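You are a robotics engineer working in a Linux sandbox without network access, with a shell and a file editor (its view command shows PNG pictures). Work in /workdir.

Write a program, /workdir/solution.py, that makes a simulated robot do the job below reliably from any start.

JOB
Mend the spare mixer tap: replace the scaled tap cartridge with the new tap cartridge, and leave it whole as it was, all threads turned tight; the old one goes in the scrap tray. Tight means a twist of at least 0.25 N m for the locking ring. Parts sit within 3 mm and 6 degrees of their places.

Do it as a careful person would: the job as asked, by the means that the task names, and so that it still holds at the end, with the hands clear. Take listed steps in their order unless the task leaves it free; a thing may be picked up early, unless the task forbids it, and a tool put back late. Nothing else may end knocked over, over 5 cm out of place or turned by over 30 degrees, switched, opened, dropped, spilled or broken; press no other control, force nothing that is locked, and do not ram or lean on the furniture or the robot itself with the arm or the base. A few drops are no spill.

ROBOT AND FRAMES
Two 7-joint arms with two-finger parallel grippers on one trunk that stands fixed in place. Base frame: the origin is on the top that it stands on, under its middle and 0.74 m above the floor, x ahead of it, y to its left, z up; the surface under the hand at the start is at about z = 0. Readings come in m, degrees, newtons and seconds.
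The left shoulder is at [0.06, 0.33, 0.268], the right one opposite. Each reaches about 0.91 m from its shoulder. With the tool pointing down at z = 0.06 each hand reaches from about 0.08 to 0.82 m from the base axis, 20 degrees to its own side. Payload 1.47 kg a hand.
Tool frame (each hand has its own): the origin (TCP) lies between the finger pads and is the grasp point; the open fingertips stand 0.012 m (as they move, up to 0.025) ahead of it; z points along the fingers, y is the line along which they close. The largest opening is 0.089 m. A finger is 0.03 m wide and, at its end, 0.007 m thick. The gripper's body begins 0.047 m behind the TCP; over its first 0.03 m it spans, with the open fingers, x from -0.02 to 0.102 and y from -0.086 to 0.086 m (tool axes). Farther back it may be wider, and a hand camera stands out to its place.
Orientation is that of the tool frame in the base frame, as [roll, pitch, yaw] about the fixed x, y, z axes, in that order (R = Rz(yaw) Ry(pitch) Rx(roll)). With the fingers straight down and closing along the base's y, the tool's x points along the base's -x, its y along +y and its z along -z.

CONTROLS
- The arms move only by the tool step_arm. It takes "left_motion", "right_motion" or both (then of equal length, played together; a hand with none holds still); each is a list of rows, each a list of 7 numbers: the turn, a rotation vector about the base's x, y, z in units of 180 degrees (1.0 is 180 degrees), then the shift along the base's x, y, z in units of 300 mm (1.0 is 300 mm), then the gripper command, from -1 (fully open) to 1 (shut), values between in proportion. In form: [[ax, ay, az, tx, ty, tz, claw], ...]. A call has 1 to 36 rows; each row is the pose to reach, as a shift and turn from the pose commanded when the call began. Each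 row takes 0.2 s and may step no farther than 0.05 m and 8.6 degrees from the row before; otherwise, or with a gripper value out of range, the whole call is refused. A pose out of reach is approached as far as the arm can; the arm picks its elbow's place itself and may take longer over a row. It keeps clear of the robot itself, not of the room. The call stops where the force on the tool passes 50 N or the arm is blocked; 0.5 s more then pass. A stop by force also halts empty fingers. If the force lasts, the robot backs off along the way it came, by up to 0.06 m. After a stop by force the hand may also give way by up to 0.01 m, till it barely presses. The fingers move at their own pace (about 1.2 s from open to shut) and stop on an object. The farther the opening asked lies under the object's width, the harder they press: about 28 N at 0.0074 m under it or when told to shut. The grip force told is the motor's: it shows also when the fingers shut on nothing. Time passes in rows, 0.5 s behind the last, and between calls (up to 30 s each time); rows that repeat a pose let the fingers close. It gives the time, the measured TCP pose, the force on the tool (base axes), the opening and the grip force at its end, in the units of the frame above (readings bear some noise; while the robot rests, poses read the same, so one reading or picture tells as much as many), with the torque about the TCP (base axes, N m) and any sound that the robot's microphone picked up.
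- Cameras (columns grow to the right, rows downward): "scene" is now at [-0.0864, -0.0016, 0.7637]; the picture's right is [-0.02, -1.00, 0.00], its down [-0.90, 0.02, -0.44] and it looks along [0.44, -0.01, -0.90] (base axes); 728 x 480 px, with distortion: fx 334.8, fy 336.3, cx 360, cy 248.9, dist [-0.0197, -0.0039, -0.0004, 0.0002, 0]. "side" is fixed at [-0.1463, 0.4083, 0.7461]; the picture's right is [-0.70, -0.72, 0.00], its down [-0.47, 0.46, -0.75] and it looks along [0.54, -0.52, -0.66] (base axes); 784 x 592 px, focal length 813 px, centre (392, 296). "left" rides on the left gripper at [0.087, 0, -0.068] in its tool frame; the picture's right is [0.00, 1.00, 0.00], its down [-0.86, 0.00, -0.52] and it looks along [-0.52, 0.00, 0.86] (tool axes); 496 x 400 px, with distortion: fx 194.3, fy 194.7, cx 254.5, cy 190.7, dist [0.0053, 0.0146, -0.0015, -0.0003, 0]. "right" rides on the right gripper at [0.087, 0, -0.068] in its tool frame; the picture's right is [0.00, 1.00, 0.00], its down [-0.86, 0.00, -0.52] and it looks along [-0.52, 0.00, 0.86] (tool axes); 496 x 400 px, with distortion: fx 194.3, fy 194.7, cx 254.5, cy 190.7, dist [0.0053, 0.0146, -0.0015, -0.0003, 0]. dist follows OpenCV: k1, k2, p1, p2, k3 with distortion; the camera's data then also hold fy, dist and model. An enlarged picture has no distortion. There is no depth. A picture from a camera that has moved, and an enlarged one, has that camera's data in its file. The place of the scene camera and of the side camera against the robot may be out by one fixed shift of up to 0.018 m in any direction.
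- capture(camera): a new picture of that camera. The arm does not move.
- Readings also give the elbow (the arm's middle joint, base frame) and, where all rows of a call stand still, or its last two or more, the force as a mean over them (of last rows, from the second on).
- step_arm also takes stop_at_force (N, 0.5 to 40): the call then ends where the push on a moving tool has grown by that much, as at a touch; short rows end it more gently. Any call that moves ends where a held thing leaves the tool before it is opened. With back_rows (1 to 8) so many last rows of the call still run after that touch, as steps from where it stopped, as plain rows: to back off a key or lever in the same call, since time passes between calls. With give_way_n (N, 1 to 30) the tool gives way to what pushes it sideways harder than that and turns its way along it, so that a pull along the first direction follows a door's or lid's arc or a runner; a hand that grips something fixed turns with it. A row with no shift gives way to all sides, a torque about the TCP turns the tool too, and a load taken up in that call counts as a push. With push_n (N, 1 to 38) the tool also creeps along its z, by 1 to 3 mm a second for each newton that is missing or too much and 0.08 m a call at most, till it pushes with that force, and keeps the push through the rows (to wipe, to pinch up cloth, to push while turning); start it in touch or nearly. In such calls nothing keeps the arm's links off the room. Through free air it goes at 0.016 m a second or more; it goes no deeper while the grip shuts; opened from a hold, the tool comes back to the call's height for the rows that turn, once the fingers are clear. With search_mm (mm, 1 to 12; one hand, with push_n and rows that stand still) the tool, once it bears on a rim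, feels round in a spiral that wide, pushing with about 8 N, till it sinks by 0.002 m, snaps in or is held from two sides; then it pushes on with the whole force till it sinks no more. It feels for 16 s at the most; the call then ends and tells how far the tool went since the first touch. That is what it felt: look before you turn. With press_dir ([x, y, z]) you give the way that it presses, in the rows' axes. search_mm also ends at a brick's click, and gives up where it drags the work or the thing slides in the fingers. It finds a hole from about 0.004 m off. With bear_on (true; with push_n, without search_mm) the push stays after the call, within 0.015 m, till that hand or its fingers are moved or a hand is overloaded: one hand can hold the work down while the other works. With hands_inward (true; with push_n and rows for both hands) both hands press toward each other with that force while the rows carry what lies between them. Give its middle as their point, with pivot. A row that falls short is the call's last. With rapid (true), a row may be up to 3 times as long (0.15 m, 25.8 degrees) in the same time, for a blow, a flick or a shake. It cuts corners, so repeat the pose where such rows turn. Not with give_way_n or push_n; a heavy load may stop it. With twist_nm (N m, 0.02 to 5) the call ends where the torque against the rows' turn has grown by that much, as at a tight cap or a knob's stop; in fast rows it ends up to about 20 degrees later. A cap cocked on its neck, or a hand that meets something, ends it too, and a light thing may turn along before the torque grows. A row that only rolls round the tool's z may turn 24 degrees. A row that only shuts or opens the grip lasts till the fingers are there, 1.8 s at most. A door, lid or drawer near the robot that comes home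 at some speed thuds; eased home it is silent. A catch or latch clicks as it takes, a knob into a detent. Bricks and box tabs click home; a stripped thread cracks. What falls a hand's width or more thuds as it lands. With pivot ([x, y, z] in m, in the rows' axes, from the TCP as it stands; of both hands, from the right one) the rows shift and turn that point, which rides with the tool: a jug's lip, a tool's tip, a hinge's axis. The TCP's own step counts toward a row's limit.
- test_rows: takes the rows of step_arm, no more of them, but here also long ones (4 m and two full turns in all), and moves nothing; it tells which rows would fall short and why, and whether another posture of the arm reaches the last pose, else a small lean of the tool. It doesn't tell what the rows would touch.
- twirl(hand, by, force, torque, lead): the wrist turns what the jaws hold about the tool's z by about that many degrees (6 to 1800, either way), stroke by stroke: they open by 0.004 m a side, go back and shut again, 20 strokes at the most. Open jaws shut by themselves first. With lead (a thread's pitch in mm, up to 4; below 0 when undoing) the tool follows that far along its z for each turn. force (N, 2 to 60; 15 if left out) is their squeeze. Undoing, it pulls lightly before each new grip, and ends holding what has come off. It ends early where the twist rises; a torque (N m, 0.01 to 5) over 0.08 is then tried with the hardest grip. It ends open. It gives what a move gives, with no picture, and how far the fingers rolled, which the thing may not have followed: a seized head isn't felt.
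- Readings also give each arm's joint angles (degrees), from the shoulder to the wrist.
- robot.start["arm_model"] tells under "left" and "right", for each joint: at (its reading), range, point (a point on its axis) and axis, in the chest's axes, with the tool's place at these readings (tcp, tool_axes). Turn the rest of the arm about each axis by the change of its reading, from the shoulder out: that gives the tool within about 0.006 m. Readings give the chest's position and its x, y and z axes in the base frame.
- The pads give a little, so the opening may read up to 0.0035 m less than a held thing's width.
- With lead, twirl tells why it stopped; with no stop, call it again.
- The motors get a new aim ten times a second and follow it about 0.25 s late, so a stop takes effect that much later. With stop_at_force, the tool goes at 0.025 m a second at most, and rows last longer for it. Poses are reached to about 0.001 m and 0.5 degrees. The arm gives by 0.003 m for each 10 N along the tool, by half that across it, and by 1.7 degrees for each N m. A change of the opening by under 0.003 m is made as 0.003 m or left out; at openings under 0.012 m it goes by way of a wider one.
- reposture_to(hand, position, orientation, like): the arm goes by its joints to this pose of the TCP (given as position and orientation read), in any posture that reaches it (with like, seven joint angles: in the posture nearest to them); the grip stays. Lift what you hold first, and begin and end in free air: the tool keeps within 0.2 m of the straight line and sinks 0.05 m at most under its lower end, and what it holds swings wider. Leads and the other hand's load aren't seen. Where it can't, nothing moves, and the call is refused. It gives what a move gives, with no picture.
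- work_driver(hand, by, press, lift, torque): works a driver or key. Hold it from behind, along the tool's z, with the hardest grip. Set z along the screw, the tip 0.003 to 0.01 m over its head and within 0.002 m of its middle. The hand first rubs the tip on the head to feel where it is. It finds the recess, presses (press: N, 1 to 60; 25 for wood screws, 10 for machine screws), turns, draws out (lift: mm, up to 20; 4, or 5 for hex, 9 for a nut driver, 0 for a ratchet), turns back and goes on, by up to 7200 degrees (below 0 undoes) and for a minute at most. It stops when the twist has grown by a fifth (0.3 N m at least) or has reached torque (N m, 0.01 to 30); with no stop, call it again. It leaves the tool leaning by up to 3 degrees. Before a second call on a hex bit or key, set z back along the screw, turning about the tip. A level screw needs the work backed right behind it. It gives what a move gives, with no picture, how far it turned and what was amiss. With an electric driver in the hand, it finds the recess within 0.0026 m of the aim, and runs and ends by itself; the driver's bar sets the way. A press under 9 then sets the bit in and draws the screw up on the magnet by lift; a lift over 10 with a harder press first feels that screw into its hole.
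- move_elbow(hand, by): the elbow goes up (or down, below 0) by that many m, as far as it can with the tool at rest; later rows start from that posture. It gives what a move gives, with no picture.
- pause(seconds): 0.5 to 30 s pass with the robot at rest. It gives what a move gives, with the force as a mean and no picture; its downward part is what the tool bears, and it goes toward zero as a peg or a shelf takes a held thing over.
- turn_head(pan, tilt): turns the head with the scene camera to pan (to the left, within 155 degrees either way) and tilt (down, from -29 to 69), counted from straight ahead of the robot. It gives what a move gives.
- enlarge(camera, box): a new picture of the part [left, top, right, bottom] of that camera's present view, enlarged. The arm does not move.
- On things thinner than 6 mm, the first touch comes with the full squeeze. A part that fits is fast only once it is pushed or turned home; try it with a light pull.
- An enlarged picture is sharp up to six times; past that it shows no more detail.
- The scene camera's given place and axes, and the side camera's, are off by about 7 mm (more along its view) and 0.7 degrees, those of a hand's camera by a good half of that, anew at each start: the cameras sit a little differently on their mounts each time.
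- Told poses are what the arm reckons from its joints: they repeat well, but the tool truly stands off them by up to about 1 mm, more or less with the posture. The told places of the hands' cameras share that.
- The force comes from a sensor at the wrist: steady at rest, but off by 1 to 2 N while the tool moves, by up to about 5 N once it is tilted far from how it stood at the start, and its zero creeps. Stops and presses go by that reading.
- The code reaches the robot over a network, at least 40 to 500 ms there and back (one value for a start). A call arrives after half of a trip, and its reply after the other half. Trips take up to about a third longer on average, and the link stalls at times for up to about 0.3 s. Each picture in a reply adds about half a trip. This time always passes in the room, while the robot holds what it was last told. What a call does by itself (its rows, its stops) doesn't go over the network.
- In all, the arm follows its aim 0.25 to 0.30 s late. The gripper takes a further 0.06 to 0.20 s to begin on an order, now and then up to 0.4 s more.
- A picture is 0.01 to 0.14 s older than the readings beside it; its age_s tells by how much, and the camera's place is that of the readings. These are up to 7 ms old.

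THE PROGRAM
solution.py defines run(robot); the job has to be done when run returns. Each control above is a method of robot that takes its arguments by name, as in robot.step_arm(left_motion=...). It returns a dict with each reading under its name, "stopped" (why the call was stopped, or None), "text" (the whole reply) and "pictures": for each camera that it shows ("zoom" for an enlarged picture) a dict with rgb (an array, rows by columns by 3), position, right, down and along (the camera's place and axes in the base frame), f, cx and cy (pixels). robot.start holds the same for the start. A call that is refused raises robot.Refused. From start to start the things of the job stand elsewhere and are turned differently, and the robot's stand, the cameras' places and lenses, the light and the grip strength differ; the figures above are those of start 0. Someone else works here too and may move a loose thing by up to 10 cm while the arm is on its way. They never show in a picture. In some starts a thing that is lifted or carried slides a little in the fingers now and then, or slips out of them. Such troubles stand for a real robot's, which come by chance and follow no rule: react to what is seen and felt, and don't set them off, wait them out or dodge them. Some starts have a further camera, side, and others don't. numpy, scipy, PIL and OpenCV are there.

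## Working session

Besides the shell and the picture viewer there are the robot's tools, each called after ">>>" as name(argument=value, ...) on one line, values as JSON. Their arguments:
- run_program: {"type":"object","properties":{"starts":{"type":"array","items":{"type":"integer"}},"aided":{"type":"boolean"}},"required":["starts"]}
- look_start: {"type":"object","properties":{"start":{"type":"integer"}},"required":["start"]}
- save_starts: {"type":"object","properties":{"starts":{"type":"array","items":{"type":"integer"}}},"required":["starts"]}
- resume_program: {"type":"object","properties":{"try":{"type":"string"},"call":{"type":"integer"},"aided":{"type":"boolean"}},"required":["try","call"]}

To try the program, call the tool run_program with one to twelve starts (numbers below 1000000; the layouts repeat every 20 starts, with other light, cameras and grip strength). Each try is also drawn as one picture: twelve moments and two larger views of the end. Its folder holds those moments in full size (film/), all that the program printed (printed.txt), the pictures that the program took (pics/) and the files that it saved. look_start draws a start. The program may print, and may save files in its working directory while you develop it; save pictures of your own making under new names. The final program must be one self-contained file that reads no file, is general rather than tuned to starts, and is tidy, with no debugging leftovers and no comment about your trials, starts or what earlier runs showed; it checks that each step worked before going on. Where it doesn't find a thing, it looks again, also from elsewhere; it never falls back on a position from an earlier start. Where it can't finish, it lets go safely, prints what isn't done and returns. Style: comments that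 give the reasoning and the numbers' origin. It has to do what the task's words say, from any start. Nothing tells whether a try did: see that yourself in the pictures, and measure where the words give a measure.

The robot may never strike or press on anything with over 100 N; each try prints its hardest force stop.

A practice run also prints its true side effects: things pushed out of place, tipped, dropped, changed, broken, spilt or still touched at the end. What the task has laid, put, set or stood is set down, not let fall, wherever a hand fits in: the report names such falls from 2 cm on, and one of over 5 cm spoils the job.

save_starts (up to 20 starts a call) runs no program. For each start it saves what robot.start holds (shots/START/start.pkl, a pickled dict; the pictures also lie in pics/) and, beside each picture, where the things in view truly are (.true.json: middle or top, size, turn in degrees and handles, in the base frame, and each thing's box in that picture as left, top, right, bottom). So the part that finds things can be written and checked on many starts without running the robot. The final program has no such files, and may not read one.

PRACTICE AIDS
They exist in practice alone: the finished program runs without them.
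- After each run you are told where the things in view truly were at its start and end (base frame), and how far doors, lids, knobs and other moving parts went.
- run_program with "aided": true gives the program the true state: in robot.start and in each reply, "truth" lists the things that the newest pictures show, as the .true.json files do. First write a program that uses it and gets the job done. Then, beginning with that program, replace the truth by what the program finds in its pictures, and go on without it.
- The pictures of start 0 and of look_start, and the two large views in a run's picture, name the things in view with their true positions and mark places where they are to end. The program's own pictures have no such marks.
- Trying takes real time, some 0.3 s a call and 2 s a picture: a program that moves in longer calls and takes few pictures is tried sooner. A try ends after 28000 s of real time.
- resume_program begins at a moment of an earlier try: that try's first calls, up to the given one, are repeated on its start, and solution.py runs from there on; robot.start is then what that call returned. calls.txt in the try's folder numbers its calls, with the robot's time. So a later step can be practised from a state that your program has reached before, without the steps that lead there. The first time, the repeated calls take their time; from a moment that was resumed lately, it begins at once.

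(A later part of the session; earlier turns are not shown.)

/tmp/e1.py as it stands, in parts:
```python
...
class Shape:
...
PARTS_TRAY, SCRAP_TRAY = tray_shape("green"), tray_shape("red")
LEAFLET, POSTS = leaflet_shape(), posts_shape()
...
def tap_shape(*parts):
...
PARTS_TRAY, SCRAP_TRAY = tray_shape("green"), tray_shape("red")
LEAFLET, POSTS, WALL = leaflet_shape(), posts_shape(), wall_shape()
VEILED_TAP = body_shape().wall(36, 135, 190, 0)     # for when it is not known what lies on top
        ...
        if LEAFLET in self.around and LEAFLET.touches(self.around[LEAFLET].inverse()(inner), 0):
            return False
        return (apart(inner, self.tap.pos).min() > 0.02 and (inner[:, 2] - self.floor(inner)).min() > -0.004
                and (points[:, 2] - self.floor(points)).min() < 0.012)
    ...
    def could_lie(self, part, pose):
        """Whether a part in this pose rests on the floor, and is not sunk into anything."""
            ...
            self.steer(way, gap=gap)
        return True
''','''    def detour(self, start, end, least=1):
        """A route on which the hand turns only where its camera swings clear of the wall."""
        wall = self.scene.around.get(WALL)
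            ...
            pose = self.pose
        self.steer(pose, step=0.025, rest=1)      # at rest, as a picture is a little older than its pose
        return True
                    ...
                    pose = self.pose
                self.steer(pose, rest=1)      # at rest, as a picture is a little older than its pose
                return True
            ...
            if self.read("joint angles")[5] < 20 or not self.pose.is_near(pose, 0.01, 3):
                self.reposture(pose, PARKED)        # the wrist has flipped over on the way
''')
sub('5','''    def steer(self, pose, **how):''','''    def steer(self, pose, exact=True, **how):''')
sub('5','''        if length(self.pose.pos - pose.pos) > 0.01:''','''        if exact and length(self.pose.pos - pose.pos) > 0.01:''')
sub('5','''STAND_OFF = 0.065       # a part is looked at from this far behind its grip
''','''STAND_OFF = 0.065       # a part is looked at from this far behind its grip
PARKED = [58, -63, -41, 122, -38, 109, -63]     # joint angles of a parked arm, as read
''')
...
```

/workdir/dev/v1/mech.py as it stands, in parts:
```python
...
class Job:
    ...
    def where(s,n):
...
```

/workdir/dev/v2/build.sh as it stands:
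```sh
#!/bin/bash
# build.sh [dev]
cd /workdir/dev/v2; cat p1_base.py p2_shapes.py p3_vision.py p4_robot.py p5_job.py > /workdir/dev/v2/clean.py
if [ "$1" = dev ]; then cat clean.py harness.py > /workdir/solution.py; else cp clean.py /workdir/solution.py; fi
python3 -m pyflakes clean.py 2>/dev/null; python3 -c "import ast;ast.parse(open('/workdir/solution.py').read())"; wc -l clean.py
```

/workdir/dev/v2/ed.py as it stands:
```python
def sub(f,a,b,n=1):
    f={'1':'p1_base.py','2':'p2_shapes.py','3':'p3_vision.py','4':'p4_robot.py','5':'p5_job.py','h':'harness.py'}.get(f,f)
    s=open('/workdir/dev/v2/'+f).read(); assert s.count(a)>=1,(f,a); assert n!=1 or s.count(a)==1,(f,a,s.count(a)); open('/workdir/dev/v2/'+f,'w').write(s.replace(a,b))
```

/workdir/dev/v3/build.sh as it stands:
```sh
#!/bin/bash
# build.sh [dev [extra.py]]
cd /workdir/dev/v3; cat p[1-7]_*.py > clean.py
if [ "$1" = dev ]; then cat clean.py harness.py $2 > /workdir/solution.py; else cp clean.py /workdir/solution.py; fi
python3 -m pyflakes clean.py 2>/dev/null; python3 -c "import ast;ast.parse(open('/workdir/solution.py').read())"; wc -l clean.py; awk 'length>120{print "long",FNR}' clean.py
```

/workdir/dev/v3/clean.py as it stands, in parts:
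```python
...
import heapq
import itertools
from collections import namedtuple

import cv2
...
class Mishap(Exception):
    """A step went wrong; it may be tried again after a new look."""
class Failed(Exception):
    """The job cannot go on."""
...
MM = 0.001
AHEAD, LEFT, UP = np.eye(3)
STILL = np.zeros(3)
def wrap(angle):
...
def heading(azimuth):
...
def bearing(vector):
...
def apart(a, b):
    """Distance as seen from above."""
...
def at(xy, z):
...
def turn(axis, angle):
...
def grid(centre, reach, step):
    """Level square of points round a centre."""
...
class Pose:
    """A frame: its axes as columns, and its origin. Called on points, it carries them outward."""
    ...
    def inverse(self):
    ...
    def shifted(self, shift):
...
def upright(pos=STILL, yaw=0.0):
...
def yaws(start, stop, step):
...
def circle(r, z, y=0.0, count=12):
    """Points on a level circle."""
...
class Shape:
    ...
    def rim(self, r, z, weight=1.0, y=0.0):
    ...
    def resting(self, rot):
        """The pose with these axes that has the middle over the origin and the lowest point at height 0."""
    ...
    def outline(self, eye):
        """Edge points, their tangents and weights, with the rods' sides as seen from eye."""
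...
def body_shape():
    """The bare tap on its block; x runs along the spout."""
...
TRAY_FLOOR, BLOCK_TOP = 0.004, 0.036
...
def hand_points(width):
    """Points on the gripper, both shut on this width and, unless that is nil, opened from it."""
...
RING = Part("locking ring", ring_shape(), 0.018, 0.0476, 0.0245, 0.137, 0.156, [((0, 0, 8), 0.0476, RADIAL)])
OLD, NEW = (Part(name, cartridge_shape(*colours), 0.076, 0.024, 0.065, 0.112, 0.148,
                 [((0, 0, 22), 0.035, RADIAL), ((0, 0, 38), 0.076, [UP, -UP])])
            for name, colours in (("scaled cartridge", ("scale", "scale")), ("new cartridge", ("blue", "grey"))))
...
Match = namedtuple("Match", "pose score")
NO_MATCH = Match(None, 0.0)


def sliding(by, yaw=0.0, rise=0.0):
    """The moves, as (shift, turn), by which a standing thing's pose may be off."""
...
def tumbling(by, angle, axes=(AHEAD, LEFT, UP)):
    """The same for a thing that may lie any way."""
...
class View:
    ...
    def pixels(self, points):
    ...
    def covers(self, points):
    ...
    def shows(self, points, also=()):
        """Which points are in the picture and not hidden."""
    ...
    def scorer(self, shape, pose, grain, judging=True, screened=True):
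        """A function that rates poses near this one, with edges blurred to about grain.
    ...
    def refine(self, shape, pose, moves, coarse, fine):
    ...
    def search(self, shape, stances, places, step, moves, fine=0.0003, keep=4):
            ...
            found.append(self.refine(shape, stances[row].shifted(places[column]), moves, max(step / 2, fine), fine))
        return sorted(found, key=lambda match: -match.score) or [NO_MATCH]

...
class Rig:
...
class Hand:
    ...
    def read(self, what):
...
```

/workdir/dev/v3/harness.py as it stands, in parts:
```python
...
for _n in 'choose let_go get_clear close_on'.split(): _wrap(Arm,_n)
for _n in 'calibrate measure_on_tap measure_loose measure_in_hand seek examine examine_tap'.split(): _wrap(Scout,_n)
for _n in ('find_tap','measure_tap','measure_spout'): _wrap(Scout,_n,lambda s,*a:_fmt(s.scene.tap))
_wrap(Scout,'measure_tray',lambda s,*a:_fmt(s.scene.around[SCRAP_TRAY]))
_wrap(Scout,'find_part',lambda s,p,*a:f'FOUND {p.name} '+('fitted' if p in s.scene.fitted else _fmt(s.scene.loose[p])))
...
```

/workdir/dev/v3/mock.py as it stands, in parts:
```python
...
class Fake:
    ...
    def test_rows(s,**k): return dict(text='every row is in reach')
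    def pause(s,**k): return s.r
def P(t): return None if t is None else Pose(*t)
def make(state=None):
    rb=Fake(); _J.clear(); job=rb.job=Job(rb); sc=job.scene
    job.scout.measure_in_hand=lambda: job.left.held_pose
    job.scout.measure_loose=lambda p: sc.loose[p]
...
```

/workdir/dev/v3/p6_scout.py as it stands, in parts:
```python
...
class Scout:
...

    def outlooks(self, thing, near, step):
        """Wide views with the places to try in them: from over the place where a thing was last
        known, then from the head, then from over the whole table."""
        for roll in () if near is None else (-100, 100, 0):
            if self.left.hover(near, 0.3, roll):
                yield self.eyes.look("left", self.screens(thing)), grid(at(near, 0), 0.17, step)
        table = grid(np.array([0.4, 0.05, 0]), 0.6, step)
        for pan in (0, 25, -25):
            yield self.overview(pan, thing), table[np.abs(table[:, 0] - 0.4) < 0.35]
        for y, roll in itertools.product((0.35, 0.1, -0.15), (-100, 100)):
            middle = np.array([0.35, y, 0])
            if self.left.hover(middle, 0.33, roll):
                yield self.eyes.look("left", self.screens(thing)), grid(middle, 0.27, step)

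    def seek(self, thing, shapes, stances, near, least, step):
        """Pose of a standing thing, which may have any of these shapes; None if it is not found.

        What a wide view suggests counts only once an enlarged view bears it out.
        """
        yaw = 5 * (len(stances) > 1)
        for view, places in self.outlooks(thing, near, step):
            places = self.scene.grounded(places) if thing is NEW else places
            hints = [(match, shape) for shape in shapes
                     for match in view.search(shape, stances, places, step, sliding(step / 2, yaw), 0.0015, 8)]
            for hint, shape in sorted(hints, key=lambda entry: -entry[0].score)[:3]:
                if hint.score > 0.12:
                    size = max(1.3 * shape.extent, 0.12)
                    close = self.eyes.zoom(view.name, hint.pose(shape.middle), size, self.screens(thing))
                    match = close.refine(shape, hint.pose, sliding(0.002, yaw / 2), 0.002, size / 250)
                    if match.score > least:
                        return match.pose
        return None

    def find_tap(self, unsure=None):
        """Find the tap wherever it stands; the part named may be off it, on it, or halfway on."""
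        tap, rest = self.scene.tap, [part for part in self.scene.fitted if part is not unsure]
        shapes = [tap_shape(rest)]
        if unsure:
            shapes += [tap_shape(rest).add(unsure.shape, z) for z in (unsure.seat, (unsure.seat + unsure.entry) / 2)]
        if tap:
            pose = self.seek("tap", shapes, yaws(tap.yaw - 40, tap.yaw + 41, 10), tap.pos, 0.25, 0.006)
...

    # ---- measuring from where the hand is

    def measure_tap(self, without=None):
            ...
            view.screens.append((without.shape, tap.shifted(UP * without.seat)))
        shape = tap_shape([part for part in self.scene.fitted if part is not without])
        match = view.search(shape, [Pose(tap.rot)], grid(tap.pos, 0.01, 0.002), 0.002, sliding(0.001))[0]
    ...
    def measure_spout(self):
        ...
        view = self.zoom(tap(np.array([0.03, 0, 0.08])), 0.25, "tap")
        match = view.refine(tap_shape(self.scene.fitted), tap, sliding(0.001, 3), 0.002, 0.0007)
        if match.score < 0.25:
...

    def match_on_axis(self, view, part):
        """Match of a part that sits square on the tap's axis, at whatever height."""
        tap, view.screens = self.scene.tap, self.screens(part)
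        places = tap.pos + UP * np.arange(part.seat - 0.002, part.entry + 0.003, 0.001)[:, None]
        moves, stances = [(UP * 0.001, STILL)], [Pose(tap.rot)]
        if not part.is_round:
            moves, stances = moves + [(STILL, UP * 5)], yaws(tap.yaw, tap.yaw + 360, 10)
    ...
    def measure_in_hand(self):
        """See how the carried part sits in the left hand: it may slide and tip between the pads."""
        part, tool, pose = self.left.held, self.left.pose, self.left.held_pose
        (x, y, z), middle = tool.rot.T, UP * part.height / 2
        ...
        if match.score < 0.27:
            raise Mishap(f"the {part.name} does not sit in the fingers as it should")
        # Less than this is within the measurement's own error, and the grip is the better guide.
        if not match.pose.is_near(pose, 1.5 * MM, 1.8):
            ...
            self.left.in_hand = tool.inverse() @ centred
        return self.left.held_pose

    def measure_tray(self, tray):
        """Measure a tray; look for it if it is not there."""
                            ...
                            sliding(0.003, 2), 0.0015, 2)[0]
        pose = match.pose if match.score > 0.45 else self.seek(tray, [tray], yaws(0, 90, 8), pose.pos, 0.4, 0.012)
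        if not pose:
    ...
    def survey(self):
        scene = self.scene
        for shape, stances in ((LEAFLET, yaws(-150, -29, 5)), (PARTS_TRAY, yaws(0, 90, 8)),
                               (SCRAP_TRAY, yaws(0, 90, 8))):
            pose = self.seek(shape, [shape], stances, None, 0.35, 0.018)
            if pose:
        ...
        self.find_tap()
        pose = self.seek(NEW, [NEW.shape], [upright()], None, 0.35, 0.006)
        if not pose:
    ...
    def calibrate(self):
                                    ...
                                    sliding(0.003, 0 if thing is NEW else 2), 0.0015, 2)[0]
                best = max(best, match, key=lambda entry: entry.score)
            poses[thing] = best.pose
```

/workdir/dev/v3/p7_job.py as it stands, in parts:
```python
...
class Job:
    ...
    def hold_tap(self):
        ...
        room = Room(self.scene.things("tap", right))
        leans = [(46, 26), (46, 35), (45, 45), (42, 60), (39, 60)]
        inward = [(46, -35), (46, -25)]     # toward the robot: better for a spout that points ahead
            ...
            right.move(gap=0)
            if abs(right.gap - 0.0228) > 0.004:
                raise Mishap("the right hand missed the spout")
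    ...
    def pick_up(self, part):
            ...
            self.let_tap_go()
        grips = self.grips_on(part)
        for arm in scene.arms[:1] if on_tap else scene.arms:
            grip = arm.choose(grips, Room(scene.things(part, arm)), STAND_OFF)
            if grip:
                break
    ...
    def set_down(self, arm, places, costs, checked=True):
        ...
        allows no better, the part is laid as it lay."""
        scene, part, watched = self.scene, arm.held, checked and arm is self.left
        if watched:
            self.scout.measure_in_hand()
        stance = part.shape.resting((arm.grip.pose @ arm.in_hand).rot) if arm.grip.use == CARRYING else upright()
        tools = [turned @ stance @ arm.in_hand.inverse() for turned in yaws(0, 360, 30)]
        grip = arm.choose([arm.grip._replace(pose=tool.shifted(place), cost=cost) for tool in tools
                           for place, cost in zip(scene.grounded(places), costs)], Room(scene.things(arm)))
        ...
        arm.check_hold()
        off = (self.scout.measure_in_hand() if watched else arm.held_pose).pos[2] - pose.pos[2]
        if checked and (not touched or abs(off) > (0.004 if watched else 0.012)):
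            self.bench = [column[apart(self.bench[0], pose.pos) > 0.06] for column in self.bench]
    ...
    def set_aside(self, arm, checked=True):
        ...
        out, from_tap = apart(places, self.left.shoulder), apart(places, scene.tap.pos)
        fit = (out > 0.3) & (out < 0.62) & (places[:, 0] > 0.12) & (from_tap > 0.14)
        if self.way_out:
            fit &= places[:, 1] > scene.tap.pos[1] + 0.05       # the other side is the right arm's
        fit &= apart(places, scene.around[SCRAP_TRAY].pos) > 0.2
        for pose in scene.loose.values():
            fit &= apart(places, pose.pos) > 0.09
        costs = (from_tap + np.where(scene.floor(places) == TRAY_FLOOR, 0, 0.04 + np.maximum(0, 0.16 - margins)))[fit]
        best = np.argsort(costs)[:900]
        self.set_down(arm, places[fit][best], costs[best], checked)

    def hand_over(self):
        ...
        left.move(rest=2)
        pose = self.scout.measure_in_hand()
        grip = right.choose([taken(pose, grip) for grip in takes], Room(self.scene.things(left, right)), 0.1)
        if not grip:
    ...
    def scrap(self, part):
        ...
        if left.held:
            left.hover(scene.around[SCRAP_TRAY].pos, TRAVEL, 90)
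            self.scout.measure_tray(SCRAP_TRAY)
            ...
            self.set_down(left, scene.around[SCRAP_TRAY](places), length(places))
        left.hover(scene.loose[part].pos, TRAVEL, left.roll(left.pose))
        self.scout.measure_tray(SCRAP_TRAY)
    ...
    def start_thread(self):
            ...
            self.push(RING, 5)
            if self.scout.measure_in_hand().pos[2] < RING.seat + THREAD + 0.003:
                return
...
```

```bash
cd /workdir/dev/v3; sed -i 's/PARKED = \[58, -63, -41, 122, -38, 109, -63\]/PARKED = [16, -41, -26, 126, -16, 92, -91]/' /tmp/e1.py; python3 - <<'EOF'
s=open('/tmp/e1.py').read()
s=s.replace("self.steer(pose, step=0.025, rest=1)      # at rest","self.steer(pose, rest=1)      # at rest")
s=s.replace('''# the wrist has flipped over on the way
''','''# the wrist has flipped over on the way
            if self.read("elbow")[2] < 0.45:        # it sinks outward little by little, toward the side wall
                self.rig.call("move_elbow", hand=self.name, by=0.3)
''')
open('/tmp/e1.py','w').write(s)
EOF
PYTHONPATH=. python3 /tmp/e1.py
cat > /tmp/e2.py <<'EOF'
from ed import sub
s=open('p6_scout.py').read()
a=s.index('    def outlooks('); b=s.index('    # ---- measuring from where the hand is')
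s=s[:a]+'''    def outlooks(self, thing, near, step):
        """Wide views with the places to try in them: from over the place where a thing was last
        known, then from the head, then from over the whole table."""
        def places(middle, reach):
            points = grid(at(middle, 0), reach, step)
            return points[self.scene.vacant(points) & (np.abs(points[:, 0] - 0.45) < 0.42)]
        for roll in () if near is None else (-100, 100, 0):
            if self.left.hover(near, 0.3, roll):
                yield self.eyes.look("left", self.screens(thing)), places(near, 0.17)
        for pan in (0, 25, -25):
            yield self.overview(pan, thing), places((0.45, 0.05), 0.6)
        for middle, roll in itertools.product([(0.35, y, 0) for y in (0.35, 0.1, -0.15)], (-100, 100)):
            if self.left.hover(np.array(middle), 0.33, roll):
                yield self.eyes.look("left", self.screens(thing)), places(middle, 0.27)

    def seek(self, thing, shape, stances, near, least, step):
        """Pose of a standing thing; None if it is not found.

        What a wide view suggests counts only once an enlarged view bears it out.
        """
        yaw, size = 5 * (len(stances) > 1), max(1.3 * shape.extent, 0.12)
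        for view, places in self.outlooks(thing, near, step):
            places = self.scene.grounded(places) if thing is NEW else places
            for hint in view.search(shape, stances, places, step, sliding(step / 2, yaw), 0.0015, 8)[:3]:
                if hint.score > 0.12:
                    close = self.eyes.zoom(view.name, hint.pose(shape.middle), size, self.screens(thing))
                    match = close.refine(shape, hint.pose, sliding(0.002, yaw / 2), 0.002, min(size / 250, 0.002))
                    if match.score > least:
                        return match.pose
        return None

    def find_tap(self, veiled=False):
        """Find the tap wherever it stands; if veiled, without regard to its top."""
        tap, shape = self.scene.tap, VEILED_TAP if veiled else tap_shape(*self.scene.fitted)
        if tap:
            pose = self.seek("tap", shape, yaws(tap.yaw - 40, tap.yaw + 41, 8), tap.pos, 0.27, 0.006)
        else:
            pose = self.seek("tap", shape, yaws(0, 360, 10), None, 0.27, 0.012)
        if not pose:
            raise Failed("the tap was not found")
        self.scene.tap = pose

    def best_match(self, part, view, stances, places, possible=lambda pose: True):
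        """The best possible match of a part in any attitude near these."""
        matches = view.search(part.shape, stances, places, 0.004, tumbling(0.002, 8), keep=8)
        match = next((match for match in matches if match.pose and possible(match.pose)), NO_MATCH)
        if match.pose and not part.is_round:        # the hub may fit with the lever the wrong way round
            matches += view.search(part.shape, [match.pose @ turned for turned in yaws(0, 360, 6)], STILL[None],
                                   0.004, tumbling(0.002, 6))
            match = max((match for match in matches if match.pose and possible(match.pose)), key=by_score)
        return match

    def examine(self, part, hint):
        """Match of a part that lies about as a hint says, but in any attitude: it may lean on something."""
        scene, shape, spot = self.scene, part.shape, hint(part.shape.middle)
        view = self.zoom(spot, 1.7 * shape.extent, part)
        headings = hint.yaw + np.array([0, 7, -7, 180, 187, 173])
        match = self.best_match(part, view, part.stances(np.arange(0, 360, 22.5), (-20, -8, 0, 8, 20), headings),
                                scene.grounded(grid(spot, 0.024, 0.004)), functools.partial(scene.could_lie, part))
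        # Plainly standing or lying, if that fits about as well: then the floor tells the height.
        off = (match.pose.tilt + 45) % 90 - 45 if match.pose else 45
        if abs(off) < 8 and (part.is_round or match.pose.tilt < 45):
            rot = turn(heading(bearing(match.pose.rot[:, 2]) - 90), off) @ match.pose.rot
            plain = view.refine(shape, shape.resting(rot).shifted(scene.grounded(match.pose(shape.middle))),
                                sliding(0.002, 3), 0.002, 0.0003)
            if plain.score > 0.85 * match.score:
                return plain
        return match

    def examine_tap(self, part):
        """Match of a part on top of the tap, and whether it sits square there."""
        axis, middle = self.scene.tap.pos, UP * part.height / 2
        view = self.zoom(at(axis, 0.16), 0.14, part)
        places = np.vstack([grid(at(axis, z), 0.02, 0.004) for z in np.arange(part.seat, part.entry + 0.03, 0.004)])
        stances = [Pose(stance.rot, middle - stance.rot @ middle)
                   for stance in part.stances((0, 15, 30, 45, -15, -30), (-20, 0, 20))]
        askew, square = self.best_match(part, view, stances, places), self.match_on_axis(view, part, 0.002)
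        return (square, True) if square.score > 0.8 * askew.score else (askew, False)

    def hints(self, part, view, places):
        """The four likeliest poses of a fallen part in a wide view, each at another place."""
        places, hints = self.scene.grounded(places), []
        for hint in view.search(part.shape, part.stances((0, 90, 180, 270)), places[view.shows(places + 0.02 * UP)],
                                0.006, sliding(0.003, 5), 0.0015, 16):
            if hint.score > 0.1 and self.scene.could_lie(part, hint.pose) and all(
                    apart(hint.pose(part.shape.middle), other(part.shape.middle)) > 0.02 for other in hints):
                hints.append(hint.pose)
        return hints[:4]

    def find_part(self, part, near):
        """Find a part that has fallen or been moved, on the tap or anywhere about.

        A match counts at once if it is a sure one. A fair one counts when three views have shown
        nothing better, and a poor one when there are no more views.
        """
        scene, on_tap, square, sure, fair, poor = self.scene, NO_MATCH, False, 0.5, 0.38, 0.28
        scene.loose.pop(part, None)
        if part in scene.fitted or apart(near, scene.tap.pos) < 0.1:
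            self.find_tap(veiled=True)
            scene.fitted = [other for other in scene.fitted if other is not part]
            self.left.hover(scene.tap.pos, TRAVEL, self.left.roll(self.left.pose), -100, 100)
            on_tap, square = self.examine_tap(part)
        best, outlooks = on_tap, self.outlooks(part, near, 0.006)
        for count in itertools.count():
            view, places = (None, None) if best.score > (sure if count < 3 else fair) else next(outlooks, (None, None))
            if not view:
                break
            for hint in self.hints(part, view, places):
                if best.score <= sure and (view.name == "left" or self.left.hover(hint.pos, 0.3, 0, -100, 100)):
                    best = max(best, self.examine(part, hint), key=by_score)
        if best.score < poor:
            raise Failed(f"the {part.name} was not found")
        if square and best is on_tap:
            scene.fitted.append(part)
        else:
            scene.loose[part] = best.pose

'''+s[b:]
open('p6_scout.py','w').write(s)
sub('3','''NO_MATCH = Match(None, 0.0)
''','''NO_MATCH = Match(None, 0.0)
by_score = operator.attrgetter("score")
''')
sub('3','key=lambda match: -match.score)','key=by_score, reverse=True)')
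sub('1','import itertools\n','import itertools\nimport operator\n')
sub('6','key=lambda entry: entry.score)','key=by_score)')
sub('6','tap_shape([part for part in self.scene.fitted if part is not without])','tap_shape(*(part for part in self.scene.fitted if part is not without))')
sub('6','tap_shape(self.scene.fitted)','tap_shape(*self.scene.fitted)')
sub('6','''    def match_on_axis(self, view, part):
        """Match of a part that sits square on the tap's axis, at whatever height."""
        tap, view.screens = self.scene.tap, self.screens(part)
        places = tap.pos + UP * np.arange(part.seat - 0.002, part.entry + 0.003, 0.001)[:, None]
        moves, stances = [(UP * 0.001, STILL)], [Pose(tap.rot)]
''','''    def match_on_axis(self, view, part, play=0.0):
        """Match of a part that sits square on the tap's axis, at whatever height."""
        tap, view.screens = self.scene.tap, self.screens(part)
        heights = np.arange(part.seat - 0.002, part.entry + 0.003, 0.001)
        places = np.vstack([grid(at(tap.pos, z), play, 0.002) for z in heights])
        moves, stances = [(UP * 0.001, STILL)] + sliding(play / 3) * bool(play), [Pose(tap.rot)]
''')
sub('6','''        """See how the carried part sits in the left hand: it may slide and tip between the pads."""''',
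'''        """See how the carried part sits in the left hand: it may slide and tip between the pads.
        Tells whether it was seen."""''')
sub('6','''            raise Mishap(f"the {part.name} does not sit in the fingers as it should")
''','''            return False
''')
sub('6','''        return self.left.held_pose

''','''        return True

''')
sub('6','self.seek(tray, [tray], ','self.seek(tray, tray, ')
sub('6','self.seek(NEW, [NEW.shape], ','self.seek(NEW, NEW.shape, ')
sub('6','''        for shape, stances in ((LEAFLET, yaws(-150, -29, 5)), (PARTS_TRAY, yaws(0, 90, 8)),
                               (SCRAP_TRAY, yaws(0, 90, 8))):
            pose = self.seek(shape, [shape], stances, None, 0.35, 0.018)''','''        for shape, stances in ((LEAFLET, yaws(-150, -29, 5)), (WALL, yaws(-39, 40, 3)),
                               (PARTS_TRAY, yaws(0, 90, 8)), (SCRAP_TRAY, yaws(0, 90, 8))):
            pose = self.seek(shape, shape, stances, None, 0.35, 0.018)''')
# job
sub('7','(42, 60), (39, 60)]','(40, 60), (35, 68), (27, 71)]')
sub('7','''            if abs(right.gap - 0.0228) > 0.004:''','''            if not 0.019 < right.gap < 0.034:       # wider where the pads catch the spout's end piece''')
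sub('7','''        grips = self.grips_on(part)
        for arm in scene.arms[:1] if on_tap else scene.arms:
            grip = arm.choose(grips, Room(scene.things(part, arm)), STAND_OFF)
''','''        grips, unseen = self.grips_on(part), ["tap"] * on_tap
        if on_tap:      # the fingers reach round the tap's top, but must stay above its shoulder
            grips = [grip for grip in grips if grip.pose(hand_points(grip.width))[:, 2].min() > 0.134]
        for arm in scene.arms[:1] if on_tap else scene.arms:
            grip = arm.choose(grips, Room(scene.things(part, arm, *unseen)), STAND_OFF)
''')
sub('7','grips, unseen = self.grips_on(part), ["tap"] * on_tap','grips = self.grips_on(part)')
sub('7','Room(scene.things(part, arm, *unseen))','Room(scene.things(part, arm, on_tap and "tap"))')
sub('7','''        scene, part, watched = self.scene, arm.held, checked and arm is self.left
        if watched:
            self.scout.measure_in_hand()
''','''        scene, part = self.scene, arm.held
        seen = arm is self.left and self.scout.measure_in_hand()
''')
sub('7','''        off = (self.scout.measure_in_hand() if watched else arm.held_pose).pos[2] - pose.pos[2]
        if checked and (not touched or abs(off) > (0.004 if watched else 0.012)):''','''        leeway = 0.004 if seen and self.scout.measure_in_hand() else 0.018
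        if checked and (not touched or abs(arm.held_pose.pos[2] - pose.pos[2]) > leeway):''')
sub('7','''        if watched:
            self.scout.measure_loose(part)
        else:
            arm.park()
''','''        if arm is self.right:
            arm.park()
        elif checked:
            self.scout.measure_loose(part)
''')
sub('7','''        fit = (out > 0.3) & (out < 0.62) & (places[:, 0] > 0.12) & (from_tap > 0.14)
''','''        fit = (out > 0.3) & (out < 0.66) & (apart(places, arm.shoulder) < 0.62) & (places[:, 0] > 0.12)
        fit &= from_tap > 0.14
''')
sub('7','''        fit &= apart(places, scene.around[SCRAP_TRAY].pos) > 0.2
''','')
sub('7','''        costs = (from_tap + np.where(scene.floor(places) == TRAY_FLOOR, 0, 0.04 + np.maximum(0, 0.16 - margins)))[fit]
        best = np.argsort(costs)[:900]
        self.set_down(arm, places[fit][best], costs[best], checked)''','''        costs = from_tap + np.where(scene.floor(places) == TRAY_FLOOR, 0, 0.04 + np.maximum(0, 0.16 - margins))
        costs += 0.3 * (apart(places, scene.around[SCRAP_TRAY].pos) < 0.2)
        best = np.flatnonzero(fit)[np.argsort(costs[fit])[:900]]
        self.set_down(arm, places[best], costs[best], checked)''')
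sub('7','''        pose = self.scout.measure_in_hand()
        grip = right.choose(''','''        self.scout.measure_in_hand()
        pose = left.held_pose
        grip = right.choose(''')
sub('7','''        self.scout.measure_in_hand()
        tool = upright(at(self.scene.tap.pos, part.entry''','''        if not self.scout.measure_in_hand():
            self.set_aside(self.left)
            raise Mishap(f"the {part.name} did not sit in the fingers as it should")
        tool = upright(at(self.scene.tap.pos, part.entry''')
sub('7','''            if self.scout.measure_in_hand().pos[2] < RING.seat''','''            self.scout.measure_in_hand()
            if self.left.held_pose.pos[2] < RING.seat''')
sub('7','left.hover(scene.around[SCRAP_TRAY].pos, TRAVEL, 90)','left.hover(scene.around[SCRAP_TRAY].pos, TRAVEL, 90, 0, -90)')
sub('7','left.hover(scene.loose[part].pos, TRAVEL, left.roll(left.pose))','left.hover(scene.loose[part].pos, TRAVEL, left.roll(left.pose), 0, 90, -90)')
sub('h','calibrate measure_on_tap measure_loose measure_in_hand seek examine examine_tap','calibrate measure_on_tap measure_loose seek examine examine_tap')
sub('h',"_wrap(Scout,'measure_tray'","_wrap(Scout,'measure_in_hand',lambda s,*a:_fmt(s.left.held_pose))\n_wrap(Scout,'measure_tray'")
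EOF
PYTHONPATH=. python3 /tmp/e2.py; ./build.sh dev
```

```text
1991 clean.py
long 736
```

```bash
cd /workdir/dev/v3; sed -n 736p clean.py; sed -i 's/        self.rig.call("reposture_to", hand=self.name, position=pose.pos.tolist(), orientation=angles.tolist(), like=like)/        self.rig.call("reposture_to", hand=self.name, position=list(pose.pos), orientation=list(angles), like=like)/' p4_robot.py; sed -i 's/    job.scout.measure_in_hand=lambda: job.left.held_pose/    job.scout.measure_in_hand=lambda: True/; s/    def pause(s,\*\*k): return s.r/    def pause(s,**k): return s.r\n    move_elbow=reposture_to=pause/' mock.py; ./build.sh dev; cat > tw.py <<'EOF'
exec(open('/workdir/dev/v3/replay.py').read().split("if __name__=='__main__':\n    a=")[0])
import glob
out=[]
for run in sorted(glob.glob('/workdir/runs/026_*')):
    run=run.split('/')[-1]
    ks=[int(f[-8:-4]) for f in sorted(glob.glob(f'/workdir/runs/{run}/raw*.pkl'))]
    ks=[k for k in ks[:16] if (d:=pickle.load(open(f'/workdir/runs/{run}/raw{k:04d}.pkl','rb')))['name']=='scene' and d['f']<420 and 'LEAFLET' in d['state']['around']]
    k=ks[0]; d=pickle.load(open(f'/workdir/runs/{run}/raw{k:04d}.pkl','rb')); job=restore(d['state']); s=job.scout
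    s.overview=lambda pan,*but: saved(run,k,s.screens(*but)); s.eyes.zoom=lambda n,p,size,scr: saved(run,k,scr)
    t=time.time(); pose=s.seek(WALL,WALL,yaws(-39,40,3),None,0.35,0.018)
    print(run,k,_fmt(pose),f'{_best[0].score:.2f} {time.time()-t:.1f}s'); os.rename(f'v{k:04d}.jpg',f'w_{run}.jpg')
EOF
python3 tw.py; python3 ../mont.py 4 480 /tmp/mock/w_*.jpg
```

```text
        self.rig.call("reposture_to", hand=self.name, position=pose.pos.tolist(), orientation=angles.tolist(), like=like)
1991 clean.pyTraceback (most recent call last):
  File "/workdir/dev/v3/tw.py", line 10, in <module>
    t=time.time(); pose=s.seek(WALL,WALL,yaws(-39,40,3),None,0.35,0.018)
                        ~~~~~~^^^^^^^^^^^^^^^^^^^^^^^^^^^^^^^^^^^^^^^^^^
  File "<string>", line 29, in g
  File "<string>", line 1190, in seek
  File "<string>", line 1182, in outlooks
  File "<string>", line 831, in look
  File "<string>", line 48, in _c
  File "<string>", line 678, in call
AttributeError: 'Fake' object has no attribute 'capture'
[ WARN:0@0.008] global loadsave.cpp:275 findDecoder imread_('/tmp/mock/w_*.jpg'): can't open/read file: check file path/integrity
Traceback (most recent call last):
  File "/workdir/dev/v3/../mont.py", line 14, in <module>
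    mont(sys.argv[3:],'/workdir/pics/a.png',int(sys.argv[1]),int(sys.argv[2]))
    ~~~~^^^^^^^^^^^^^^^^^^^^^^^^^^^^^^^^^^^^^^^^^^^^^^^^^^^^^^^^^^^^^^^^^^^^^^
  File "/workdir/dev/v3/../mont.py", line 4, in mont
    h=h or int(max(i.shape[0]*w/i.shape[1] for i in ims))
               ~~~^^^^^^^^^^^^^^^^^^^^^^^^^^^^^^^^^^^^^^
  File "/workdir/dev/v3/../mont.py", line 4, in <genexpr>
    h=h or int(max(i.shape[0]*w/i.shape[1] for i in ims))
                   ^^^^^^^
AttributeError: 'NoneType' object has no attribute 'shape'
```

View /workdir/pics/a.png

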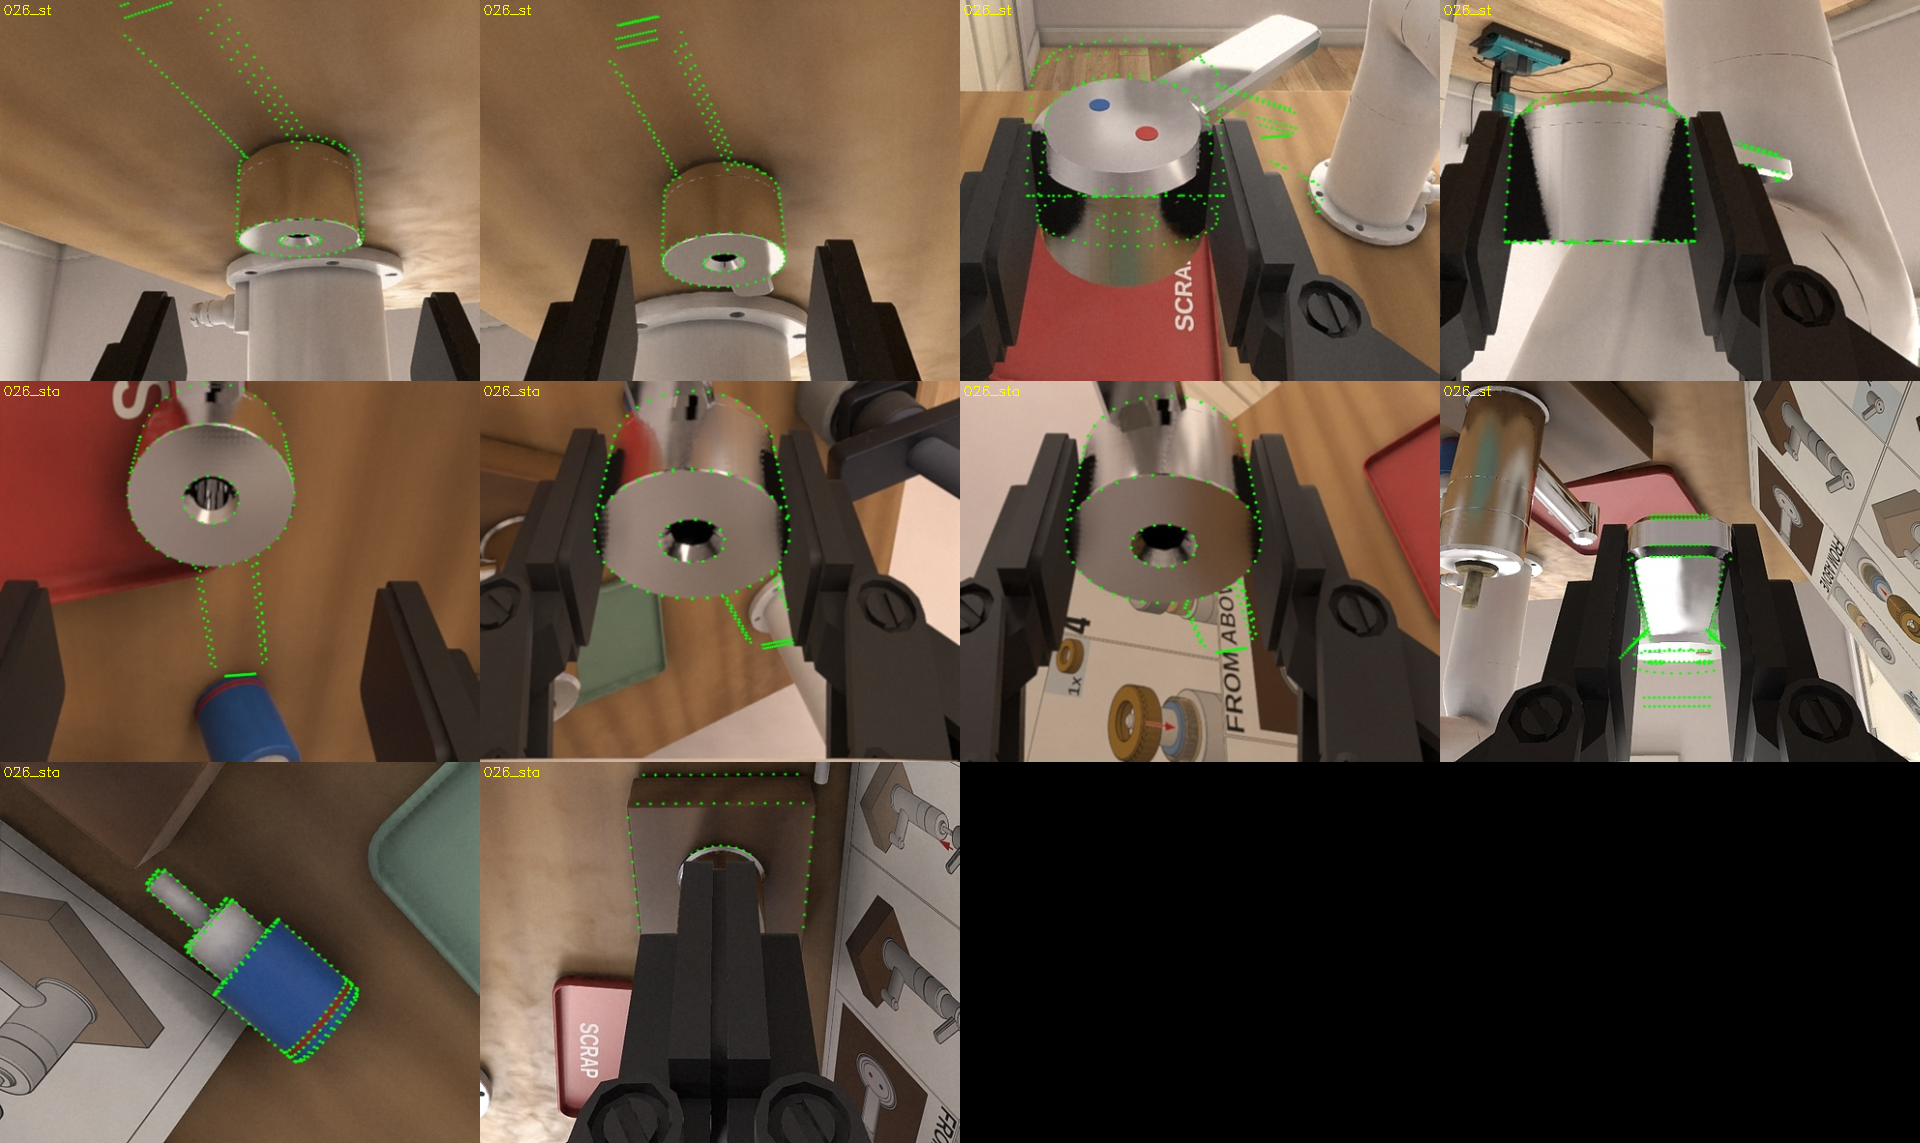

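```bash
cd /workdir/dev/v3; python3 - <<'EOF'
from ed import sub
sub('5','vacant &= (np.abs(x) > 0.21) | (y < 0)','vacant &= (np.abs(x) > 0.21) | (y < 0) | (y > 0.17)')
sub('5','nor under or behind the leaflet, nor','nor under the leaflet, nor')
EOF
./build.sh dev; sed -i 's/    t=time.time(); pose=s.seek(WALL,WALL,yaws(-39,40,3),None,0.35,0.018)/    t=time.time(); pose=s.seek(WALL,WALL,yaws(-39,40,3),None,0.0,0.018)/' tw.py; python3 tw.py 2>&1 | tail -14; grep '~' /tmp/mock/log.txt | head -6; python3 ../mont.py 4 400 /tmp/mock/w_*.jpg
```

```text
1991 clean.py
026_start0 8 (671.6,7.3,0.0|-0.2,0.0) 0.81 1.4s
026_start1 8 (722.0,53.0,0.0|1.0,0.0) 0.84 1.4s
026_start10 8 (685.4,19.3,0.0|1.1,0.0) 0.84 1.4s
026_start11 8 (686.2,107.6,0.0|1.2,0.0) 0.88 1.4s
026_start14 8 (694.9,53.1,0.0|-0.2,0.0) 0.87 1.4s
026_start2 8 (751.8,4.9,0.0|-0.4,0.0) 0.87 1.4s
026_start4 8 (647.6,-76.2,0.0|0.3,0.0) 0.89 1.4s
026_start5 8 (669.6,122.9,0.0|-0.3,0.0) 0.89 1.3s
026_start6 8 (756.2,30.8,0.0|-0.7,0.0) 0.83 1.4s
026_start7 8 (743.4,-81.9,0.0|-0.7,0.0) 0.88 1.4s
026_start8 8 (716.5,-9.9,0.0|-0.6,0.0) 0.89 1.4s
026_start9 7 (682.5,162.4,0.0|-0.1,0.0) 0.84 1.4s
  ~ v0008 search <(671.6,1.8,0.0|-0.3,0.0) s=0.82> 2nd 0.82 1.2s
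  ~ v0008 refine <(671.6,7.3,0.0|-0.2,0.0) s=0.81>
  ~ v0008 search <(722.0,42.0,0.0|1.0,0.0) s=0.80> 2nd 0.61 1.3s
  ~ v0008 refine <(722.0,53.0,0.0|1.0,0.0) s=0.84>
  ~ v0008 search <(685.3,19.6,0.0|1.1,0.0) s=0.84> 2nd 0.53 1.2s
  ~ v0008 refine <(685.4,19.3,0.0|1.1,0.0) s=0.84>
```

```bash
cd /workdir/dev/v3; sed -i 's/(WALL, yaws(-39, 40, 3))/(WALL, yaws(-21, 22, 3))/' p6_scout.py; ./build.sh dev; cat > tv.py <<'EOF'
exec(open('/workdir/dev/v3/replay.py').read().split("if __name__=='__main__':\n    a=")[0])
import glob
def tt(d):
    t=d['truth']['spare mixer tap']; return upright(at(np.array(t['centre'])-0.03*heading(t['yaw']),0),t['yaw'])
for run in sys.argv[1:]:
    L=open(f'/workdir/runs/{run}/log.txt').read().split('\n'); n=0
    for i,l in enumerate(L):
        if 'find_tap()' in l and 'find_part' in L[i-1] and n<3:
            ks=[]
            for x in L[i+1:i+60]:
                m=re.search(r'~ v(\d+) (\w+)',x)
                if m and int(m[1]) not in ks: ks.append(int(m[1]))
                if len(ks)==2: break
            if len(ks)<2: continue
            n+=1; d=pickle.load(open(f'/workdir/runs/{run}/raw{ks[0]:04d}.pkl','rb')); job=restore(d['state']); s=job.scout; tap=job.scene.tap; T=tt(d)
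            v=saved(run,ks[0],s.screens('tap')); pl=grid(at(tap.pos,0),0.17,0.006); pl=pl[job.scene.vacant(pl)]; t=time.time()
            H=v.search(VEILED_TAP,yaws(tap.yaw-40,tap.yaw+41,8),pl,0.006,sliding(0.003,5),0.0015,8)
            z=saved(run,ks[1],s.screens('tap')); m=z.refine(VEILED_TAP,H[0].pose,sliding(0.002,2.5),0.002,0.0012)
            oth=[h.score for h in H if apart(h.pose.pos,T.pos)>0.015]+[0]
            print(run[4:],ks,L[i-1].split('(')[1][:8],f'wide {H[0].score:.2f} other {oth[0]:.2f} | zoom {m.score:.2f} err {np.round((m.pose.pos-T.pos)[:2]*1000,1)} yaw {wrap(m.pose.yaw-T.yaw):.1f} | old pose err {apart(tap.pos,T.pos)*1000:.1f} {time.time()-t:.1f}s',flush=True)
EOF
(python3 tv.py 026_start{0,1,2,4,5,6} > /tmp/o1.txt 2>&1 &  python3 tv.py 026_start{7,8,9,10,11,14} > /tmp/o2.txt 2>&1; wait); cat /tmp/o1.txt /tmp/o2.txt
```

```text
1991 clean.py
start0 [131, 132] tap hand wide 0.44 other 0.29 | zoom 0.49 err [-0.   5.2] yaw 1.3 | old pose err 1.1 1.5s
start0 [274, 275] dome cov wide 0.43 other 0.31 | zoom 0.45 err [-0.6  5.1] yaw 1.5 | old pose err 0.6 1.5s
start0 [377, 378] locking  wide 0.45 other 0.29 | zoom 0.47 err [-0.5  5.4] yaw 1.9 | old pose err 0.7 1.5s
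start1 [129, 130] tap hand wide 0.41 other 0.27 | zoom 0.46 err [0.8 1.9] yaw -0.8 | old pose err 1.8 1.4s
start1 [254, 255] dome cov wide 0.44 other 0.26 | zoom 0.49 err [1.2 2. ] yaw -1.0 | old pose err 1.4 1.5s
start1 [295, 296] dome cov wide 0.20 other 0.20 | zoom 0.17 err [174.2   2.3] yaw 36.3 | old pose err 236.6 1.2s
start2 [131, 132] tap hand wide 0.48 other 0.29 | zoom 0.46 err [1.3 2.8] yaw -1.6 | old pose err 1.2 1.4s
start2 [181, 182] tap hand wide 0.47 other 0.29 | zoom 0.49 err [1.3 3.3] yaw -1.6 | old pose err 1.3 1.5s
start2 [222, 223] tap hand wide 0.47 other 0.29 | zoom 0.47 err [2.1 2.3] yaw -2.3 | old pose err 1.4 1.5s
start4 [131, 132] tap hand wide 0.53 other 0.27 | zoom 0.58 err [-0.1  2.4] yaw -0.6 | old pose err 1.4 1.3s
start4 [247, 248] dome cov wide 0.51 other 0.30 | zoom 0.59 err [0.3 2.4] yaw -0.7 | old pose err 2.1 1.2s
start4 [304, 305] dome cov wide 0.51 other 0.29 | zoom 0.51 err [-0.   2.1] yaw -0.4 | old pose err 1.2 1.2s
start5 [128, 129] tap hand wide 0.48 other 0.28 | zoom 0.50 err [-0.1  3.8] yaw -0.6 | old pose err 0.9 1.4s
start5 [247, 248] dome cov wide 0.48 other 0.28 | zoom 0.50 err [0.6 4.3] yaw -1.5 | old pose err 0.7 1.4s
start5 [282, 283] dome cov wide 0.47 other 0.28 | zoom 0.49 err [0.3 3.9] yaw -1.0 | old pose err 0.8 1.4s
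start6 [160, 161] tap hand wide 0.44 other 0.27 | zoom 0.47 err [0.9 3.9] yaw -1.0 | old pose err 0.2 1.2s
start6 [199, 200] tap hand wide 0.46 other 0.08 | zoom 0.47 err [1.9 3.7] yaw -1.7 | old pose err 0.3 1.2s
start6 [361, 362] dome cov wide 0.43 other 0.25 | zoom 0.45 err [1.1 3.9] yaw -1.1 | old pose err 0.2 1.2s
start7 [150, 151] tap hand wide 0.47 other 0.22 | zoom 0.48 err [1.1 4.2] yaw -0.9 | old pose err 1.0 1.5s
start7 [263, 264] dome cov wide 0.47 other 0.29 | zoom 0.50 err [1.2 4.4] yaw -0.7 | old pose err 0.7 1.5s
start7 [295, 296] dome cov wide 0.48 other 0.27 | zoom 0.48 err [1.2 4. ] yaw -0.8 | old pose err 1.1 1.4s
start8 [209, 210] tap hand wide 0.48 other 0.22 | zoom 0.49 err [-0.4  4.7] yaw -1.6 | old pose err 0.4 1.4s
start8 [445, 446] dome cov wide 0.49 other 0.17 | zoom 0.50 err [-0.3  4.6] yaw -1.5 | old pose err 0.5 1.4s
start8 [541, 542] locking  wide 0.46 other 0.20 | zoom 0.49 err [0.8 4.5] yaw -2.2 | old pose err 0.1 1.5s
start9 [233, 234] tap hand wide 0.52 other 0.26 | zoom 0.55 err [-2.   4.1] yaw -0.3 | old pose err 0.8 1.4s
start9 [356, 357] dome cov wide 0.53 other 0.25 | zoom 0.55 err [-2.2  4. ] yaw -0.2 | old pose err 0.8 1.5s
start9 [388, 389] dome cov wide 0.54 other 0.29 | zoom 0.58 err [-1.9  3.5] yaw -0.2 | old pose err 4.0 1.5s
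start10 [201, 202] tap hand wide 0.49 other 0.24 | zoom 0.46 err [0.2 4.1] yaw -0.5 | old pose err 0.5 1.4s
start10 [225, 226] tap hand wide 0.49 other 0.31 | zoom 0.45 err [0.6 4. ] yaw -0.5 | old pose err 0.1 1.3s
start10 [249, 250] tap hand wide 0.48 other 0.27 | zoom 0.45 err [0.6 4. ] yaw -0.4 | old pose err 0.3 1.2s
start11 [162, 163] tap hand wide 0.40 other 0.27 | zoom 0.36 err [1.9 4.8] yaw -2.1 | old pose err 0.8 1.4s
start11 [223, 224] tap hand wide 0.45 other 0.27 | zoom 0.44 err [1.  2.9] yaw -1.7 | old pose err 0.5 1.4s
start11 [377, 378] dome cov wide 0.45 other 0.29 | zoom 0.45 err [2.1 3.1] yaw -2.3 | old pose err 0.3 1.4s
start14 [164, 165] tap hand wide 0.48 other 0.24 | zoom 0.50 err [-2.1  5.3] yaw -2.1 | old pose err 0.6 1.4s
start14 [432, 433] dome cov wide 0.48 other 0.23 | zoom 0.49 err [-1.6  5.5] yaw -2.7 | old pose err 1.3 1.4s
start14 [462, 463] dome cov wide 0.47 other 0.28 | zoom 0.51 err [-2.1  5.4] yaw -2.4 | old pose err 0.7 1.4s
```

```bash
cd /workdir/dev/v3; cat > tc.py <<'EOF'
exec(open('/workdir/dev/v3/replay.py').read().split("if __name__=='__main__':\n    a=")[0])
def tt(d):
    t=d['truth']['spare mixer tap']; return upright(at(np.array(t['centre'])-0.03*heading(t['yaw']),0),t['yaw'])
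V=[]
for run,k in [('0',132),('4',132),('6',161),('8',210),('14',165),('6',377),('2',151),('11',250),('6',378),('1',277),('0',137),('2',137)]:
    try: v=saved('026_start'+run,k,[])
    except: continue
    if v.name!='left': continue
    T=Pose(*v.d['state']['tap']); T=Pose(tt(v.d).rot,tt(v.d).pos)
    if v.covers(T(np.array([.105,0,.107]))): V.append((v,T))
print(len(V))
tiles=[]
for v,T in V:
    c=v.pixels(T(np.array([.1,0,.1]))); s=v.f/v.camera.inverse()(T(np.array([.1,0,.1])))[2]*0.035; k=300/(2*s)
    im=cv2.warpAffine(v.im,np.array([[k,0,-(c[0]-s)*k],[0,k,-(c[1]-s)*k]]),(300,300),flags=cv2.INTER_CUBIC)
    sh=body_shape(); P,_,_=sh.outline(T.inverse()(v.camera.pos))
    for q in (v.pixels(T(P))-c+s)*k: cv2.circle(im,(int(q[0]),int(q[1])),1,(0,255,0),-1)
    tiles.append(im)
cv2.imwrite('/workdir/pics/a.png',np.hstack(tiles[:6]))
res=[]
for x,z,r in itertools.product(range(99,112),range(100,114),(9,10,11,12,13,14)):
    sh=Shape().rim(r,z).rim(r,z); 
    res.append((np.mean([v.scorer(sh,T@upright(AHEAD*x*MM),0.0005,False)(T.rot,T(AHEAD*x*MM)[None])[0] for v,T in V]),x,z,r))
print(*sorted(res)[::-1][:8],sep='\n')
EOF
python3 tc.py
```

```text
8Traceback (most recent call last):
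  File "/workdir/dev/v3/tc.py", line 23, in <module>
    res.append((np.mean([v.scorer(sh,T@upright(AHEAD*x*MM),0.0005,False)(T.rot,T(AHEAD*x*MM)[None])[0] for v,T in V]),x,z,r))
                         ~~~~~~~~^^^^^^^^^^^^^^^^^^^^^^^^^^^^^^^^^^^^^^^
  File "<string>", line 611, in scorer
ValueError: operands could not be broadcast together with shapes (1,4) (1,1,36) 
```

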